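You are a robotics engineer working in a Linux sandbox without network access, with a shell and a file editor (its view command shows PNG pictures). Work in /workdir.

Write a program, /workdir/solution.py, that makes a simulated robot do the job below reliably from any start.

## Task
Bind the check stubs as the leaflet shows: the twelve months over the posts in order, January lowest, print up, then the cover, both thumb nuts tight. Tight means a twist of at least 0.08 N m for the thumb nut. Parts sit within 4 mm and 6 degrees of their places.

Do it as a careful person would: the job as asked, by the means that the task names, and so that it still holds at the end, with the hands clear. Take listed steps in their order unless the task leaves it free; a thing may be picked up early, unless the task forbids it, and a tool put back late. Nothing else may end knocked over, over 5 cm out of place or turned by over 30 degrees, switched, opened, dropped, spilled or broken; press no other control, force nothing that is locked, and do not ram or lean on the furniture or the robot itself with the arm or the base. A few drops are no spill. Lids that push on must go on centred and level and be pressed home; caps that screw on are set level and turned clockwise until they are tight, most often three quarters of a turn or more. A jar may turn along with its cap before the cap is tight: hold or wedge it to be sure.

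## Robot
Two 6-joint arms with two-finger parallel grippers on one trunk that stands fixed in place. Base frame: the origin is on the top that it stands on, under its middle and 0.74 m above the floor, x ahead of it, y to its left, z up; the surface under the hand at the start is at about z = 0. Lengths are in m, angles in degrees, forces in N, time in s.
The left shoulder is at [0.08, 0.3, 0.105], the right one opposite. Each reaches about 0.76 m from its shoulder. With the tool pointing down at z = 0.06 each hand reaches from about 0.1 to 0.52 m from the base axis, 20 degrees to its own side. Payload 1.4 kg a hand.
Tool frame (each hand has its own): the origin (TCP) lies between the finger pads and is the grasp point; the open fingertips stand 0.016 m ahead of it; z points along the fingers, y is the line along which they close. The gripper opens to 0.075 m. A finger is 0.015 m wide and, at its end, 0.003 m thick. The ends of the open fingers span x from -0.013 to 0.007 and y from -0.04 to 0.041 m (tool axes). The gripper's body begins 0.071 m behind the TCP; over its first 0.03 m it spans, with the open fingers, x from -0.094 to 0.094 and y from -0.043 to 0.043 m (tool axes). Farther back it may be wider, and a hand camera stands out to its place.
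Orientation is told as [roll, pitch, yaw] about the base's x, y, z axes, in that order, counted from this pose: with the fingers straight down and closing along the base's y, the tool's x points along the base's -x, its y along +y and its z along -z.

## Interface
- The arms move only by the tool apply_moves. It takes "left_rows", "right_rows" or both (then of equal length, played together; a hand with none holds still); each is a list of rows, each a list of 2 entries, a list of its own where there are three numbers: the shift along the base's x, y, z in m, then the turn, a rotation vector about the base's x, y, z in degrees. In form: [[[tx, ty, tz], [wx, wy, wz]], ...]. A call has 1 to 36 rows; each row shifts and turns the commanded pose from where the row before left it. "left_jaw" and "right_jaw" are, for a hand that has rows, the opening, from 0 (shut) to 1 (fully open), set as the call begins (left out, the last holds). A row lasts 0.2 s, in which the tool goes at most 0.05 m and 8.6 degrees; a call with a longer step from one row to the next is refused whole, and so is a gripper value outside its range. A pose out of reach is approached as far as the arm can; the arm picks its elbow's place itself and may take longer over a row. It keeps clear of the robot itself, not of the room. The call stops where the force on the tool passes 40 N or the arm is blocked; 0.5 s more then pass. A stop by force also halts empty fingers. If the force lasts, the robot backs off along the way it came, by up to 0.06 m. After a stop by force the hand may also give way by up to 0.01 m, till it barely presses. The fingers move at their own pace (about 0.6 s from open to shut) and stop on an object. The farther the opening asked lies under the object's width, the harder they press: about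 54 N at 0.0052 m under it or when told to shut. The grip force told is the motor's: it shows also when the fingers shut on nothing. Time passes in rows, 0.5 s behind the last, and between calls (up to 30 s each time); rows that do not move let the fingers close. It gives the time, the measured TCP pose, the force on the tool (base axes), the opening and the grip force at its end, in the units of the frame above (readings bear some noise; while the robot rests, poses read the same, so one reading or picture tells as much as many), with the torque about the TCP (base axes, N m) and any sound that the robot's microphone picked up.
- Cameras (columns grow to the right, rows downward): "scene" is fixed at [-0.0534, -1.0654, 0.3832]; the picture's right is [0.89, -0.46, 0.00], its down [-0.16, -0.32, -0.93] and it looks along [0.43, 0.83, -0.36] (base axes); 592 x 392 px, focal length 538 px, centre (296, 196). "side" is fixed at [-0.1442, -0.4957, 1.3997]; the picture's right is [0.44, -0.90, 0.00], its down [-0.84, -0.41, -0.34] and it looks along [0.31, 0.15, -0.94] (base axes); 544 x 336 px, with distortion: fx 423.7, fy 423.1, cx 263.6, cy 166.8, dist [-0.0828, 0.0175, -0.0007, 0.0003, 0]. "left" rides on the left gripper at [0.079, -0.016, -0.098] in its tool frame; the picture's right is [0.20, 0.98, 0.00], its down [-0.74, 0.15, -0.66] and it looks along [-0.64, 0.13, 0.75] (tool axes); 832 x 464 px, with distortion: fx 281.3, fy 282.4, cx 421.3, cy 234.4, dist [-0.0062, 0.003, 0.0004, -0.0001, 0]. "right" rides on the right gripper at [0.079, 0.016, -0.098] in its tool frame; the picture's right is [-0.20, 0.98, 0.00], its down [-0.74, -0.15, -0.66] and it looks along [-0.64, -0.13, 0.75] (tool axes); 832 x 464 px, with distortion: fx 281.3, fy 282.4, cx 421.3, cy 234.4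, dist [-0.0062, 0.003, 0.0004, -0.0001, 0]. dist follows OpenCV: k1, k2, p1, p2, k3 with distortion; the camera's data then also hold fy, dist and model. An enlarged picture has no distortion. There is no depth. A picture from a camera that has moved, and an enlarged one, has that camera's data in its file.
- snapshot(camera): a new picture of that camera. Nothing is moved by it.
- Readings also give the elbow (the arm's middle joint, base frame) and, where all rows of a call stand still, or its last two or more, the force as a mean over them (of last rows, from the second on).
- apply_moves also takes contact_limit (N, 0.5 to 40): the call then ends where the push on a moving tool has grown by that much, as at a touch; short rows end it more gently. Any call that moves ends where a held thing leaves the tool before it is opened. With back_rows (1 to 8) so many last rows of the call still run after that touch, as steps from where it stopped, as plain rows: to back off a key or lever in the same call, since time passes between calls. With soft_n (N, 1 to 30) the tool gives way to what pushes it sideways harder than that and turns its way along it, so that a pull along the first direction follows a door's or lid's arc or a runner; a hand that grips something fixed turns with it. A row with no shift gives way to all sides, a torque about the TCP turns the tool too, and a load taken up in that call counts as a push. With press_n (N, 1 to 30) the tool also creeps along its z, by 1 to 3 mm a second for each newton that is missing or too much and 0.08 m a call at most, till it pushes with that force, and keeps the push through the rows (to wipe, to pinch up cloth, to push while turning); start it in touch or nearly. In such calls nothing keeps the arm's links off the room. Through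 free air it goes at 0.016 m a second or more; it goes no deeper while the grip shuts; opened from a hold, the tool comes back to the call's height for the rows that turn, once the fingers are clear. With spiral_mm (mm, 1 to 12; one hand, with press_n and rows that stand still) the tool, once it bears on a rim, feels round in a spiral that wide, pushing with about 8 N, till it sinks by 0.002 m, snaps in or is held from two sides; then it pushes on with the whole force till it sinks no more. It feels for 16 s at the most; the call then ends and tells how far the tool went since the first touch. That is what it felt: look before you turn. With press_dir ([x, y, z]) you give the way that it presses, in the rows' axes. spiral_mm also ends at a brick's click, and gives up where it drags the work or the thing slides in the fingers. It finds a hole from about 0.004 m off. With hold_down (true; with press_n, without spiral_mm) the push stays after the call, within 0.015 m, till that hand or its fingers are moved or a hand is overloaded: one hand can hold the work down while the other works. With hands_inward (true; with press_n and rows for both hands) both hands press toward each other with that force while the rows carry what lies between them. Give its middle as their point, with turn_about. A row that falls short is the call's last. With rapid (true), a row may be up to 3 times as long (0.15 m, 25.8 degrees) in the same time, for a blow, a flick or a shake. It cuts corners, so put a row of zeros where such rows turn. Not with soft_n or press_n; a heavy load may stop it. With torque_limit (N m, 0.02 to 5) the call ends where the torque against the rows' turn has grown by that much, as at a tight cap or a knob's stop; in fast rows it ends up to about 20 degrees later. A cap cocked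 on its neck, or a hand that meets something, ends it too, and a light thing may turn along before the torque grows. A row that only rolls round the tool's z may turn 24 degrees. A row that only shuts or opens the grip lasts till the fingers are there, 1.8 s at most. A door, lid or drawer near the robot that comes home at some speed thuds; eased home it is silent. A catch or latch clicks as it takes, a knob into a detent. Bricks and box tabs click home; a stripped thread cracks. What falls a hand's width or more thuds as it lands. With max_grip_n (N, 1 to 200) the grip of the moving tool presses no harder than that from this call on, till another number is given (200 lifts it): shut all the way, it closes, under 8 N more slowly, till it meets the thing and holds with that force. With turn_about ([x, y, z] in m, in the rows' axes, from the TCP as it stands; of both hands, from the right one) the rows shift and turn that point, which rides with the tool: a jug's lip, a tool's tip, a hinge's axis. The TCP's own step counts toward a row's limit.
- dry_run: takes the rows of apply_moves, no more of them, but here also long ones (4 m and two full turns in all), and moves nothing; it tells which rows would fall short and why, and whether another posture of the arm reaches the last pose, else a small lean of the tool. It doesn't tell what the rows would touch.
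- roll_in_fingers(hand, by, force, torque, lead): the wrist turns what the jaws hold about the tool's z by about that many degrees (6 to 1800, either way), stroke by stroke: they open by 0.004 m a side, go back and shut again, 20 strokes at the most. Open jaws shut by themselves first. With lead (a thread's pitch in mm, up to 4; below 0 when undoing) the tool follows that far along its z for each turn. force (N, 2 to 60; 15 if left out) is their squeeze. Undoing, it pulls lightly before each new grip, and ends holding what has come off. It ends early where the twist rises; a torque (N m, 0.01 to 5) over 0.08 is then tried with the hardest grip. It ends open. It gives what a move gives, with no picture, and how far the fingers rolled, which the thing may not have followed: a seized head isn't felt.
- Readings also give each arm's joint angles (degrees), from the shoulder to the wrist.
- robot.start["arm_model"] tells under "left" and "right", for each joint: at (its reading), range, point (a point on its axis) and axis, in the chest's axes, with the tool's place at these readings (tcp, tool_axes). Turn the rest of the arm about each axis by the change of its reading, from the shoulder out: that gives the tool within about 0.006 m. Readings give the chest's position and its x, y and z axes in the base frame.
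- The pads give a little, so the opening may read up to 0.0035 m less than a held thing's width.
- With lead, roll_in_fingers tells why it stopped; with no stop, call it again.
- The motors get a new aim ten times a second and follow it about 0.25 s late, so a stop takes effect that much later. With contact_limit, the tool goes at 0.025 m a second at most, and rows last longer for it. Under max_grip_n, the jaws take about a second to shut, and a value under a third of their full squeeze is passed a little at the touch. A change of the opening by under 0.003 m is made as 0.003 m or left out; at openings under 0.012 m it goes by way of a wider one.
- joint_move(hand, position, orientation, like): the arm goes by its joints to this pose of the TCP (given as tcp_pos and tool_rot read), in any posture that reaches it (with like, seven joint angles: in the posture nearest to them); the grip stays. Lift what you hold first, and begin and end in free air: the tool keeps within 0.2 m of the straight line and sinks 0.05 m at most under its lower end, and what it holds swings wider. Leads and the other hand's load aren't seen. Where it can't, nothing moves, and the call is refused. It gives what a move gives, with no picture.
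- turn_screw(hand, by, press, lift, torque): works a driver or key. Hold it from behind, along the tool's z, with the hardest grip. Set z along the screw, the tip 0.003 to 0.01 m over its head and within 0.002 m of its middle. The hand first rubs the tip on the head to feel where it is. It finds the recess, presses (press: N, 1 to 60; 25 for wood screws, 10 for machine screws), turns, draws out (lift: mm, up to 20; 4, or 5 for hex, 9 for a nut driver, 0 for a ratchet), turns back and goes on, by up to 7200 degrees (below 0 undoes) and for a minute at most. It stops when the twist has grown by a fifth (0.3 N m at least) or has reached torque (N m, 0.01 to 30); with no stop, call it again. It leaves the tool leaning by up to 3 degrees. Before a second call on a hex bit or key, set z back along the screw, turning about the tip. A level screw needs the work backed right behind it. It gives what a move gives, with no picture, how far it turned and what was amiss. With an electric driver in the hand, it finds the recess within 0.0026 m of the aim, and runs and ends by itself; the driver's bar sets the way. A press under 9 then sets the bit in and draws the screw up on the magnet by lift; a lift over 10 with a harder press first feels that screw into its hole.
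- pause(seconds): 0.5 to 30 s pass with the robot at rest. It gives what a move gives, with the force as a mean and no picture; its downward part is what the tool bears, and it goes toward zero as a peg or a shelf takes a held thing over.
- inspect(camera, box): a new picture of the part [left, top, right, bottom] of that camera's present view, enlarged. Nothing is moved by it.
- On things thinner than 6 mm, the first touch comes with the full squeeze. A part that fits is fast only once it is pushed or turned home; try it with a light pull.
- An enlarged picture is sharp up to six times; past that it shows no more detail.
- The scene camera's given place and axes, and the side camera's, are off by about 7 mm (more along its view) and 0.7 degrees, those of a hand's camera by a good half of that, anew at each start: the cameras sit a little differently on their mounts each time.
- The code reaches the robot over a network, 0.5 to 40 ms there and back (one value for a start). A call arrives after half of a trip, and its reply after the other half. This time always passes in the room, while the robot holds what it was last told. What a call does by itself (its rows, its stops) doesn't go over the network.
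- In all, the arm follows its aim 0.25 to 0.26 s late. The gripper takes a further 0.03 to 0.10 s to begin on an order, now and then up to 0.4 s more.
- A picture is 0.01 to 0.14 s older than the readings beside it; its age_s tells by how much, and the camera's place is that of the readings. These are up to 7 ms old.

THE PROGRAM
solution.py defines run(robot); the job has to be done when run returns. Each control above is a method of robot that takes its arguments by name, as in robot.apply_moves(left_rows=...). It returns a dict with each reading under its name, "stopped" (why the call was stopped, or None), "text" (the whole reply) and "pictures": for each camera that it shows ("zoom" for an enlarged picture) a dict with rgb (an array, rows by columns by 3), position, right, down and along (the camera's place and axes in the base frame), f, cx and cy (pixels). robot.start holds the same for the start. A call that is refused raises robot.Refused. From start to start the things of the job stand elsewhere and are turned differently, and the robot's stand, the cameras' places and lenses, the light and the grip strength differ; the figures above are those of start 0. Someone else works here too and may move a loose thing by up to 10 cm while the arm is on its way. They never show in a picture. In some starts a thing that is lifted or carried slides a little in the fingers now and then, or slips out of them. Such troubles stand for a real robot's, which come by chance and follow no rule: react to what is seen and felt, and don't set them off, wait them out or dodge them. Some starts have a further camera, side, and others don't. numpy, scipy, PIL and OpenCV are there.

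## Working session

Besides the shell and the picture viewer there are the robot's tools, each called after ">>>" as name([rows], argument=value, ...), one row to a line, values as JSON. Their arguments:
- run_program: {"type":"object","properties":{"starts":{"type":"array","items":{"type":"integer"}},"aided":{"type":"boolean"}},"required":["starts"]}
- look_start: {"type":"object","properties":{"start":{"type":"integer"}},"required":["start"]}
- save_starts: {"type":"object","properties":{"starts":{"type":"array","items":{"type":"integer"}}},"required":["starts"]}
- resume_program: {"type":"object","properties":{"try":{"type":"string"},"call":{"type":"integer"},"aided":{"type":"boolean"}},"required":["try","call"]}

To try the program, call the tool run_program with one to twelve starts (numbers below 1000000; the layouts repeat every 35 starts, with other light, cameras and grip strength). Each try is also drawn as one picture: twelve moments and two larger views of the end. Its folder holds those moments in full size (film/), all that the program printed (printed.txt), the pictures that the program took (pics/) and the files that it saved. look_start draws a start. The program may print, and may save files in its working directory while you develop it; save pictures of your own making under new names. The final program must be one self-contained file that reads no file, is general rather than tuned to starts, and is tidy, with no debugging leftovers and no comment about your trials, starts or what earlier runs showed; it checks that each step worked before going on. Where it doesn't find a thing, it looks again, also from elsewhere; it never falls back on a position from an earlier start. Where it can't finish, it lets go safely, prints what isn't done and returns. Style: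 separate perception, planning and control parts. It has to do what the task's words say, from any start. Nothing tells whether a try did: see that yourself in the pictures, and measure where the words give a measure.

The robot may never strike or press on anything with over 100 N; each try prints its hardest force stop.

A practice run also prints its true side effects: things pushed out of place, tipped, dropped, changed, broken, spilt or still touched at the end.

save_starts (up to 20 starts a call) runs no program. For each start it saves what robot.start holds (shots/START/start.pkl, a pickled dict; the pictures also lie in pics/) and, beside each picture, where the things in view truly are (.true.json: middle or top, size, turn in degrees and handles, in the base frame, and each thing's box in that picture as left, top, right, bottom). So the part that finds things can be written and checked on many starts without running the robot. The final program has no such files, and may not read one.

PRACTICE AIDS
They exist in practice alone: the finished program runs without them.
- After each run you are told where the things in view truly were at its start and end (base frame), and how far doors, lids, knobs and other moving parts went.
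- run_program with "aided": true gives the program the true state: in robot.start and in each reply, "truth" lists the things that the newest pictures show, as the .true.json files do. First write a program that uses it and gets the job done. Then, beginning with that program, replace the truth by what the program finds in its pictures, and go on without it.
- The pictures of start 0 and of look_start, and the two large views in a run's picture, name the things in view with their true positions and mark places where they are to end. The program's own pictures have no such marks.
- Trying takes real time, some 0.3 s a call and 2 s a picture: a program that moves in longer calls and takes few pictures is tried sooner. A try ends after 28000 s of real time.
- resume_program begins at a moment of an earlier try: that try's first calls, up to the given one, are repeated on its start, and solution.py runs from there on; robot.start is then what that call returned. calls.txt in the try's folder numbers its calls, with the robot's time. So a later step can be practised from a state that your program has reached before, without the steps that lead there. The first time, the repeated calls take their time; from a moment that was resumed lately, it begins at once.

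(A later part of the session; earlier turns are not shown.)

```bash
cd /workdir; ls -la . src dev; wc -l src/*.py
```

```text
.:
total 36
drwxr-xr-x  8 agent agent 4096 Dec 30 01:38 .
drwxr-xr-x 22 root  root  4096 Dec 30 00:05 ..
drwxr-xr-x  3 agent agent 4096 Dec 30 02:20 dev
drwxr-xr-x  2 agent agent 4096 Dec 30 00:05 pics
drwxr-xr-x 15 agent agent 4096 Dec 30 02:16 runs
drwxr-xr-x 37 agent agent 4096 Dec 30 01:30 shots
-rw-r--r--  1 agent agent  888 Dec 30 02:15 solution.py
drwxr-xr-x  2 agent agent 4096 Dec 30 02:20 src
drwxr-xr-x  3 agent agent 4096 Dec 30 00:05 start0

dev:
total 33596
drwxr-xr-x 3 agent agent    4096 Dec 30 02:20 .
drwxr-xr-x 8 agent agent    4096 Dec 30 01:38 ..
drwxr-xr-x 2 agent agent    4096 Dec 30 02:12 __pycache__
-rw-r--r-- 1 agent agent   26455 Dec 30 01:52 ba_006_start48.pkl
-rw-r--r-- 1 agent agent   80625 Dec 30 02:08 belief48.pkl
-rw-r--r-- 1 agent agent    2765 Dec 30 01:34 ctl.py
-rw-r--r-- 1 agent agent    1427 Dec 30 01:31 draw_layouts.py
-rw-r--r-- 1 agent agent    2561 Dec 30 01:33 kin.py
-rw-r--r-- 1 agent agent  168951 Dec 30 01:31 lay0.png
-rw-r--r-- 1 agent agent  169358 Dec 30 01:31 lay1.png
-rw-r--r-- 1 agent agent  162940 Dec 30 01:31 lay2.png
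-rw-r--r-- 1 agent agent     773 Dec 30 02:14 layouts.py
-rw-r--r-- 1 agent agent     555 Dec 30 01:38 lib.py
-rw-r--r-- 1 agent agent 2269090 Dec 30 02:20 m.png
-rw-r--r-- 1 agent agent 3417394 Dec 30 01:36 m1.png
-rw-r--r-- 1 agent agent     528 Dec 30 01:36 mont.py
-rw-r--r-- 1 agent agent 1723537 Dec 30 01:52 obs_006_start48.pkl
-rw-r--r-- 1 agent agent 4666567 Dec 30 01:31 sc0.png
-rw-r--r-- 1 agent agent 4560516 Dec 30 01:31 sc1.png
-rw-r--r-- 1 agent agent 4548157 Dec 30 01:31 sc2.png
-rw-r--r-- 1 agent agent 4306040 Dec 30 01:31 sd0.png
-rw-r--r-- 1 agent agent 4055925 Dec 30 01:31 sd1.png
-rw-r--r-- 1 agent agent 4075699 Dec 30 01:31 sd2.png
-rw-r--r-- 1 agent agent     968 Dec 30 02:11 show.py
-rw-r--r-- 1 agent agent     746 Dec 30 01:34 t1.py
-rw-r--r-- 1 agent agent    1959 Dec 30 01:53 t10.py
-rw-r--r-- 1 agent agent    1779 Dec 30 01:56 t11.py
-rw-r--r-- 1 agent agent     874 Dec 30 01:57 t12.py
-rw-r--r-- 1 agent agent     865 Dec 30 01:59 t13.py
-rw-r--r-- 1 agent agent     779 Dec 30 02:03 t14.py
-rw-r--r-- 1 agent agent    1668 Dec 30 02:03 t15.py
-rw-r--r-- 1 agent agent    2216 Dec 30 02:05 t16.py
-rw-r--r-- 1 agent agent     785 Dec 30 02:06 t17.py
-rw-r--r-- 1 agent agent     924 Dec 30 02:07 t18.py
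-rw-r--r-- 1 agent agent    2439 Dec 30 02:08 t19.py
-rw-r--r-- 1 agent agent     845 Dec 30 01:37 t2.py
-rw-r--r-- 1 agent agent    1062 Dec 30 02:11 t20.py
-rw-r--r-- 1 agent agent     800 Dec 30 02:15 t21.py
-rw-r--r-- 1 agent agent    1987 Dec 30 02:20 t22.py
-rw-r--r-- 1 agent agent    1107 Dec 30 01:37 t3.py
-rw-r--r-- 1 agent agent    1843 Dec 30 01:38 t4.py
-rw-r--r-- 1 agent agent     758 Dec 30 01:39 t5.py
-rw-r--r-- 1 agent agent    1366 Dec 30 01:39 t6.py
-rw-r--r-- 1 agent agent    1015 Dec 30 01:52 t7.py
-rw-r--r-- 1 agent agent    2099 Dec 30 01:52 t8.py
-rw-r--r-- 1 agent agent    1951 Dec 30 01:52 t9.py
-rw-r--r-- 1 agent agent    4217 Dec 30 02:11 xp.py

src:
total 92
drwxr-xr-x 2 agent agent 4096 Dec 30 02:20 .
drwxr-xr-x 8 agent agent 4096 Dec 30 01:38 ..
-rw-r--r-- 1 agent agent  221 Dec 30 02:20 00_head.py
-rw-r--r-- 1 agent agent 1397 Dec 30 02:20 05_parts.py
-rw-r--r-- 1 agent agent 1936 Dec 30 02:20 10_geometry.py
-rw-r--r-- 1 agent agent 4318 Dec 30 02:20 20_kinematics.py
-rw-r--r-- 1 agent agent 3079 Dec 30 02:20 22_model.py
-rw-r--r-- 1 agent agent 3453 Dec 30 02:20 30_view.py
-rw-r--r-- 1 agent agent 8805 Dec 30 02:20 32_edges.py
-rw-r--r-- 1 agent agent 3246 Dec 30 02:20 33_plan_view.py
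-rw-r--r-- 1 agent agent 2975 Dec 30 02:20 34_leaves.py
-rw-r--r-- 1 agent agent 3290 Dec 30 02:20 35_file.py
-rw-r--r-- 1 agent agent 2851 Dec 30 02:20 36_print.py
-rw-r--r-- 1 agent agent 2858 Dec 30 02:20 38_fingers.py
-rw-r--r-- 1 agent agent 4797 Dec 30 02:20 40_belief.py
-rw-r--r-- 1 agent agent 2851 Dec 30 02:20 42_scene.py
-rw-r--r-- 1 agent agent 6257 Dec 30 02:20 50_space.py
-rw-r--r-- 1 agent agent 3705 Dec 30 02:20 60_arm.py
   12 src/00_head.py
   36 src/05_parts.py
   73 src/10_geometry.py
   84 src/20_kinematics.py
   61 src/22_model.py
   69 src/30_view.py
  174 src/32_edges.py
   58 src/33_plan_view.py
   61 src/34_leaves.py
   60 src/35_file.py
   54 src/36_print.py
   53 src/38_fingers.py
   99 src/40_belief.py
   63 src/42_scene.py
  127 src/50_space.py
   80 src/60_arm.py
 1164 total
```

```bash
cd /workdir; cat src/00_head.py src/05_parts.py src/10_geometry.py src/20_kinematics.py src/22_model.py src/30_view.py
```

```text
import functools
import itertools
import math
from dataclasses import dataclass, field

import cv2
import numpy as np
from scipy import ndimage
from scipy.spatial.transform import Rotation

MM = 0.001
DEG = math.pi / 180
# ================================================================ the parts

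MONTHS = ("JANUARY", "FEBRUARY", "MARCH", "APRIL", "MAY", "JUNE", "JULY", "AUGUST",
          "SEPTEMBER", "OCTOBER", "NOVEMBER", "DECEMBER")
COVER, FILE = "COVER", "FILE"
LEAVES = MONTHS + (COVER,)
NUTS = ("FIRST NUT", "SECOND NUT")

# Each part has its frame in the middle of its top face; x runs along the print.
PAD_SIZE = np.array([105.0, 52.0, 10.0]) * MM
COVER_SIZE = np.array([109.0, 54.0, 8.0]) * MM
BASE_SIZE = np.array([130.0, 75.0, 12.0]) * MM
NUT_SIZE = np.array([19.0, 19.0, 13.0]) * MM
HOLES = np.array([[-35.0, 14.0, 0.0], [35.0, 14.0, 0.0]]) * MM
HOLE_RADIUS = 3.8 * MM
LABEL_SIZE, LABEL_MIDDLE = (70 * MM, 22 * MM), (0.0, -11 * MM, 0.0)
POST_HEIGHT, POST_RADIUS = 137 * MM, 2.9 * MM
THREAD_LENGTH, THREAD_RADIUS, TIP_RADIUS = 9 * MM, 2.5 * MM, 1.4 * MM
DASHES, DASH_SIZE = np.array([[-46.5, -25.0, 0.0], [46.5, -25.0, 0.0]]) * MM, (12 * MM, 2 * MM)
MAT_SIZE = np.array([290.0, 680.0, 6.0]) * MM
MAT_TOP = MAT_SIZE[2]


def size_of(name):
    if name in NUTS:
        return NUT_SIZE
    return {COVER: COVER_SIZE, FILE: BASE_SIZE}.get(name, PAD_SIZE)


def bounds_of(name):
    """Two opposite corners of the box round a part, in its frame."""
    return size_of(name) * [-0.5, -0.5, -1.0], size_of(name) * [0.5, 0.5, 0.0]


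def stack_height(names):
    return sum(size_of(name)[2] for name in names)
# ---------------------------------------------------------------- geometry

X, Y, Z = np.eye(3)


def skew(v):
    return np.array([[0.0, -v[2], v[1]], [v[2], 0.0, -v[0]], [-v[1], v[0], 0.0]])


def rotation(vector):
    """Rotation matrix of a rotation vector (radians)."""
    return cv2.Rodrigues(np.asarray(vector, float))[0]


def rotation_vector(matrix):
    return Rotation.from_matrix(matrix).as_rotvec()


def pose(position=(0.0, 0.0, 0.0), turn=np.eye(3)):
    frame = np.eye(4)
    frame[:3, :3], frame[:3, 3] = turn, position
    return frame


def flat_pose(x, y, z, yaw):
    return pose((x, y, z), rotation(Z * yaw))


def inverse(frame):
    return pose(-frame[:3, :3].T @ frame[:3, 3], frame[:3, :3].T)


def carry(frame, points):
    """Points of a frame, expressed in that frame's parent."""
    return np.asarray(points) @ frame[:3, :3].T + frame[:3, 3]


def nudge(frame, step):
    """The frame shifted by step[:3] and turned by step[3:], both in its own axes."""
    return frame @ pose(step[:3], rotation(step[3:]))


def difference(frame, other):
    """The step that nudges frame onto other."""
    between = inverse(frame) @ other
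    return np.r_[between[:3, 3], rotation_vector(between[:3, :3])]


def yaw_of(frame):
    return math.atan2(frame[1, 0], frame[0, 0])


def lean_of(frame):
    return math.acos(np.clip(frame[2, 2], -1.0, 1.0))


def wrap(angle):
    return (angle + math.pi) % (2 * math.pi) - math.pi


def norm(vector):
    return float(np.linalg.norm(vector))


def box_corners(low, high):
    return np.array(list(itertools.product(*zip(low, high))))


def between(start, end, shift=8 * MM, turn=3 * DEG):
    """Poses along the straight way from one pose to another, both included."""
    step = difference(start, end)
    count = 1 + math.ceil(max(norm(step[:3]) / shift, norm(step[3:]) / turn, 1))
    return np.array([nudge(start, step * share) for share in np.linspace(0, 1, count)])
# ---------------------------------------------------------------- the arms' kinematics

TOOL_DOWN = np.diag([-1.0, 1.0, -1.0])
JOINTS = [0, 1, 3, 4, 5, 6]


def turns(axis, angle):
    """Rotation matrices about the x, y or z axis (0, 1, 2) for an array of angles."""
    angle = np.asarray(angle, float)
    matrix = np.zeros(angle.shape + (3, 3))
    first, second = (axis + 1) % 3, (axis + 2) % 3
    matrix[..., axis, axis] = 1
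    matrix[..., first, first] = matrix[..., second, second] = np.cos(angle)
    matrix[..., second, first] = np.sin(angle)
    matrix[..., first, second] = -np.sin(angle)
    return matrix


def read_pose(reply, hand):
    turn = Rotation.from_euler("xyz", reply[hand + "_tool_rot"], degrees=True).as_matrix()
    return pose(reply[hand + "_tcp_pos"], turn @ TOOL_DOWN)


class Linkage:
    """Closed-form kinematics of an arm: a turret, three pitch joints, a side joint and a roll joint.

    Both arms use the same signs; the side joint counts from its middle. All works on arrays of poses.
    """

    def __init__(self, start, hand):
        model = start["arm_model"][hand]
        at = np.radians(model["at"])[JOINTS]
        points = np.array(model["point"])[JOINTS] + start["chest position"]
        axes, tool = np.array(model["axis"])[JOINTS], np.array(model["tool_axes"]).T
        self.limits = np.radians(model["range"])[JOINTS]
        self.limits[0] = np.sort(self.limits[0] * np.sign(axes[0, 2]))
        self.limits[4] -= math.pi / 2
        self.foot = np.r_[points[0, :2], 0.0]
        self.shoulder = np.array([norm(points[1, :2] - points[0, :2]), 0.0, points[1, 2]])
        wrist = points[4] + axes[4] * (axes[4] @ (points[5] - points[4]))
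        forearm = points[3] - points[2]
        self.lengths = np.array([norm(points[2] - points[1]), norm(forearm), norm(wrist - points[3])])
        self.crank = math.atan2(norm(forearm[:2]), forearm[2]) - at[1] - at[2]
        self.hand = tool.T @ (np.add(model["tcp"], start["chest position"]) - wrist)

    def skeleton(self, q):
        """Shoulder, elbow, forearm's end and wrist, and the tool's pose."""
        q = np.asarray(q, float)
        turret = turns(2, q[..., 0])
        slopes = np.cumsum(q[..., 1:4], -1) + [0.0, self.crank, 0.0]
        links = np.stack([np.sin(slopes), 0 * slopes, np.cos(slopes)], -1) * self.lengths[:, None]
        chain = self.shoulder + np.concatenate([0 * links[..., :1, :], np.cumsum(links, -2)], -2)
        chain = self.foot + chain @ np.swapaxes(turret, -1, -2)
        tool = np.zeros(q.shape[:-1] + (4, 4))
        tool[..., :3, :3] = (turret @ turns(1, slopes[..., 2] - math.pi) @ turns(0, -q[..., 4])
                             @ turns(2, -q[..., 5]) @ TOOL_DOWN)
        tool[..., :3, 3] = chain[..., 3, :] + tool[..., :3, :3] @ self.hand
        tool[..., 3, 3] = 1
        return chain, tool

    def forward(self, q):
        return self.skeleton(q)[1]

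    def joints(self, tool):
        """Joint angles for a pose of the tool; not a number where the arm is too short."""
        wrist = tool[..., :3, 3] - tool[..., :3, :3] @ self.hand - self.foot
        turret = np.arctan2(wrist[..., 1], wrist[..., 0])
        rest = turns(2, -turret) @ tool[..., :3, :3] @ TOOL_DOWN
        pitch = np.arctan2(rest[..., 0, 2], rest[..., 2, 2]) + math.pi
        side = np.arcsin(np.clip(rest[..., 1, 2], -1, 1))
        roll = -np.arctan2(rest[..., 1, 0], rest[..., 1, 1])
        out = np.hypot(wrist[..., 0], wrist[..., 1]) - self.shoulder[0] - self.lengths[2] * np.sin(pitch)
        up = wrist[..., 2] - self.shoulder[2] - self.lengths[2] * np.cos(pitch)
        upper, fore = self.lengths[:2]
        cosine = (out ** 2 + up ** 2 - upper ** 2 - fore ** 2) / (2 * upper * fore)
        bend = np.arccos(np.where(np.abs(cosine) < 1, cosine, np.nan))
        shoulder = np.arctan2(out, up) - np.arctan2(fore * np.sin(bend), upper + fore * np.cos(bend))
        elbow = bend - self.crank
        return np.stack([turret, shoulder, elbow, pitch - shoulder - elbow, side, roll], -1)

    def margin(self, q):
        """The least angle that is left to a joint's end (or to a stretched elbow)."""
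        room = np.minimum(q - self.limits[:, 0], self.limits[:, 1] - q).min(-1)
        return np.nan_to_num(np.minimum(room, q[..., 2] + self.crank - 12 * DEG), nan=-math.pi)
class ArmModel:
    """A linkage with its errors, so that it relates joint readings to the tool's true pose.

    The errors are: joint offsets, joint drift, flex under gravity, the turret's backlash, a shift of the foot.
    """
    OFFSETS, DRIFT, FLEX, BACKLASH, SHIFT = slice(0, 6), slice(6, 12), slice(12, 16), 16, slice(17, 20)
    TYPICAL = np.r_[np.zeros(12), np.array([0.15, 0.15, 0.6, 0.6]) * DEG, -0.1 * DEG, np.zeros(3)]
    DRIFT_SPREAD = np.array([0.12, 0.08, 0.1, 0.15, 0.15, 0.25]) * DEG
    SPREAD = np.r_[np.full(6, 2 * DEG), DRIFT_SPREAD, np.array([0.1, 0.1, 0.4, 0.4]) * DEG, 0.07 * DEG, np.full(3, 6 * MM)]
    WEIGHTS = np.array([12.7, 9.8, 8.3, 5.9])

    def __init__(self, start, hand):
        self.linkage = Linkage(start, hand)
        self.errors = self.TYPICAL.copy()
        self.mount = camera_mount(hand)
        self.slack = 0.0

    def gravity(self, q):
        """Torques of the arm's own weight on the three pitch joints and the side joint."""
        chain, tool = self.linkage.skeleton(q)
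        hand = tool[..., :3, 3] + tool[..., :3, :3] @ np.array([-0.04, 0.0, -0.09])
        centres = np.stack([(chain[..., 0, :] + chain[..., 1, :]) / 2, (chain[..., 1, :] + chain[..., 2, :]) / 2,
                            chain[..., 3, :], hand], -2)
        turret = turns(2, q[..., 0])
        centres, chain = centres @ turret, chain @ turret
        torques = [(centres[..., j:, 0] - chain[..., j:j + 1, 0]) @ self.WEIGHTS[j:] for j in range(3)]
        aside = centres[..., 3, 1] - chain[..., 3, 1]
        torques.append(-aside * self.WEIGHTS[3] * np.cos(q[..., 1:4].sum(-1)))
        return np.stack(torques, -1)

    def basis(self, q):
        """How the true joint angles depend on the errors."""
        basis = np.zeros(q.shape + (len(self.errors),))
        basis[..., self.OFFSETS] = basis[..., self.DRIFT] = np.eye(6)
        basis[..., 1:5, self.FLEX] = self.gravity(q)[..., None] * np.eye(4)
        basis[..., 0, self.BACKLASH] = self.slack
        return basis

    def skeleton(self, q):
        chain, tool = self.linkage.skeleton(q + self.basis(q) @ self.errors)
        tool[..., :3, 3] += self.errors[self.SHIFT]
        return chain + self.errors[self.SHIFT], tool

    def forward(self, q):
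        return self.skeleton(q)[1]

    def joints(self, tool):
        """The readings at which the tool truly has this pose."""
        true = self.linkage.joints(pose(-self.errors[self.SHIFT]) @ tool)
        rough = true - self.basis(true) @ self.errors
        return true - self.basis(rough) @ self.errors

    def margin(self, tool):
        return self.linkage.margin(self.joints(tool))

    def camera_slopes(self, q):
        """The camera's pose, and how it is nudged by the errors and by a nudge of its mount."""
        camera, *varied = self.forward(q + np.vstack([np.zeros(6), 1e-5 * np.eye(6)])) @ self.mount
        slopes = np.array([difference(camera, other) for other in varied]).T / 1e-5 @ self.basis(q)
        slopes[:3, self.SHIFT] = camera[:3, :3].T
        return camera, np.hstack([slopes, np.eye(6)])
# ================================================================ perception

PIXEL_MIDDLE = 0.5
GAMMA = 2.2


class View:
    """One picture with its lens. Poses of things are given in the camera's frame."""

    def __init__(self, picture):
        self.rgb = np.asarray(picture["rgb"], np.float32)
        self.height, self.width = self.rgb.shape[:2]
        self.focal = np.array([picture["f"], picture.get("fy", picture["f"])], float)
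        self.centre = np.array([picture["cx"], picture["cy"]], float)
        self.dist = np.asarray(picture.get("dist", np.zeros(5)), float)
        axes = np.column_stack([picture["right"], picture["down"], picture["along"]])
        self.told = pose(picture["position"], Rotation.from_matrix(axes).as_matrix())
        self.hidden = np.zeros((self.height, self.width), np.uint8)

    def project(self, points):
        """Pixels of points in the camera's frame."""
        points = np.asarray(points, float)
        depth = np.maximum(points[..., 2], 1e-3)
        x, y = points[..., 0] / depth, points[..., 1] / depth
        k1, k2, p1, p2, k3 = self.dist
        r2 = np.minimum(x * x + y * y, 4.0)
        gain = 1 + r2 * (k1 + r2 * (k2 + r2 * k3))
        bent = np.stack([x * gain + 2 * p1 * x * y + p2 * (r2 + 2 * x * x),
                         y * gain + 2 * p2 * x * y + p1 * (r2 + 2 * y * y)], -1)
        return bent * self.focal + self.centre - PIXEL_MIDDLE

    def rays(self, pixels):
        """Unit directions, in the camera's frame, of the given pixels."""
        pixels = np.asarray(pixels, float)
        rays = np.ones(pixels.shape[:-1] + (3,))
        rays[..., :2] = (pixels - self.centre) / self.focal
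        for _ in range(4):
            rays[..., :2] += (pixels - self.project(rays)) / self.focal
        return rays / np.linalg.norm(rays, axis=-1, keepdims=True)

    def sample(self, pixels, image=None):
        """Colours at a two-dimensional array of pixels."""
        image = self.rgb if image is None else image
        return cv2.remap(image, np.asarray(pixels, np.float32), None, cv2.INTER_LINEAR,
                         borderMode=cv2.BORDER_REPLICATE)

    def hide(self, corners):
        """Marks what lies behind the convex body with these corners."""
        if corners[:, 2].min() > 5 * MM:
            hull = cv2.convexHull(np.round(np.clip(self.project(corners), -9000, 9000)).astype(np.int32))
            cv2.fillConvexPoly(self.hidden, hull, 1)
            cv2.polylines(self.hidden, [hull], True, 1, 3)

    def shows(self, pixels, margin=1):
        """Which pixels lie in the picture and are not known to be covered."""
        u, v = pixels[..., 0], pixels[..., 1]
        inside = (u >= margin) & (v >= margin) & (u < self.width - margin) & (v < self.height - margin)
        rows = np.clip(v, 0, self.height - 1).astype(int)
        columns = np.clip(u, 0, self.width - 1).astype(int)
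        return inside & (self.hidden[rows, columns] == 0)

    def face(self, frame, size, step):
        """The plane z = 0 of a frame seen square-on (x to the right, y up), and where it shows."""
        x = np.arange(-size[0] / 2 + step / 2, size[0] / 2, step)
        y = np.arange(size[1] / 2 - step / 2, -size[1] / 2, -step)
        grid = np.stack([*np.meshgrid(x, y), np.zeros((len(y), len(x)))], -1)
        points = carry(frame, grid)
        pixels = self.project(points)
        return self.sample(pixels), self.shows(pixels) & (points[..., 2] > 0.01)
```

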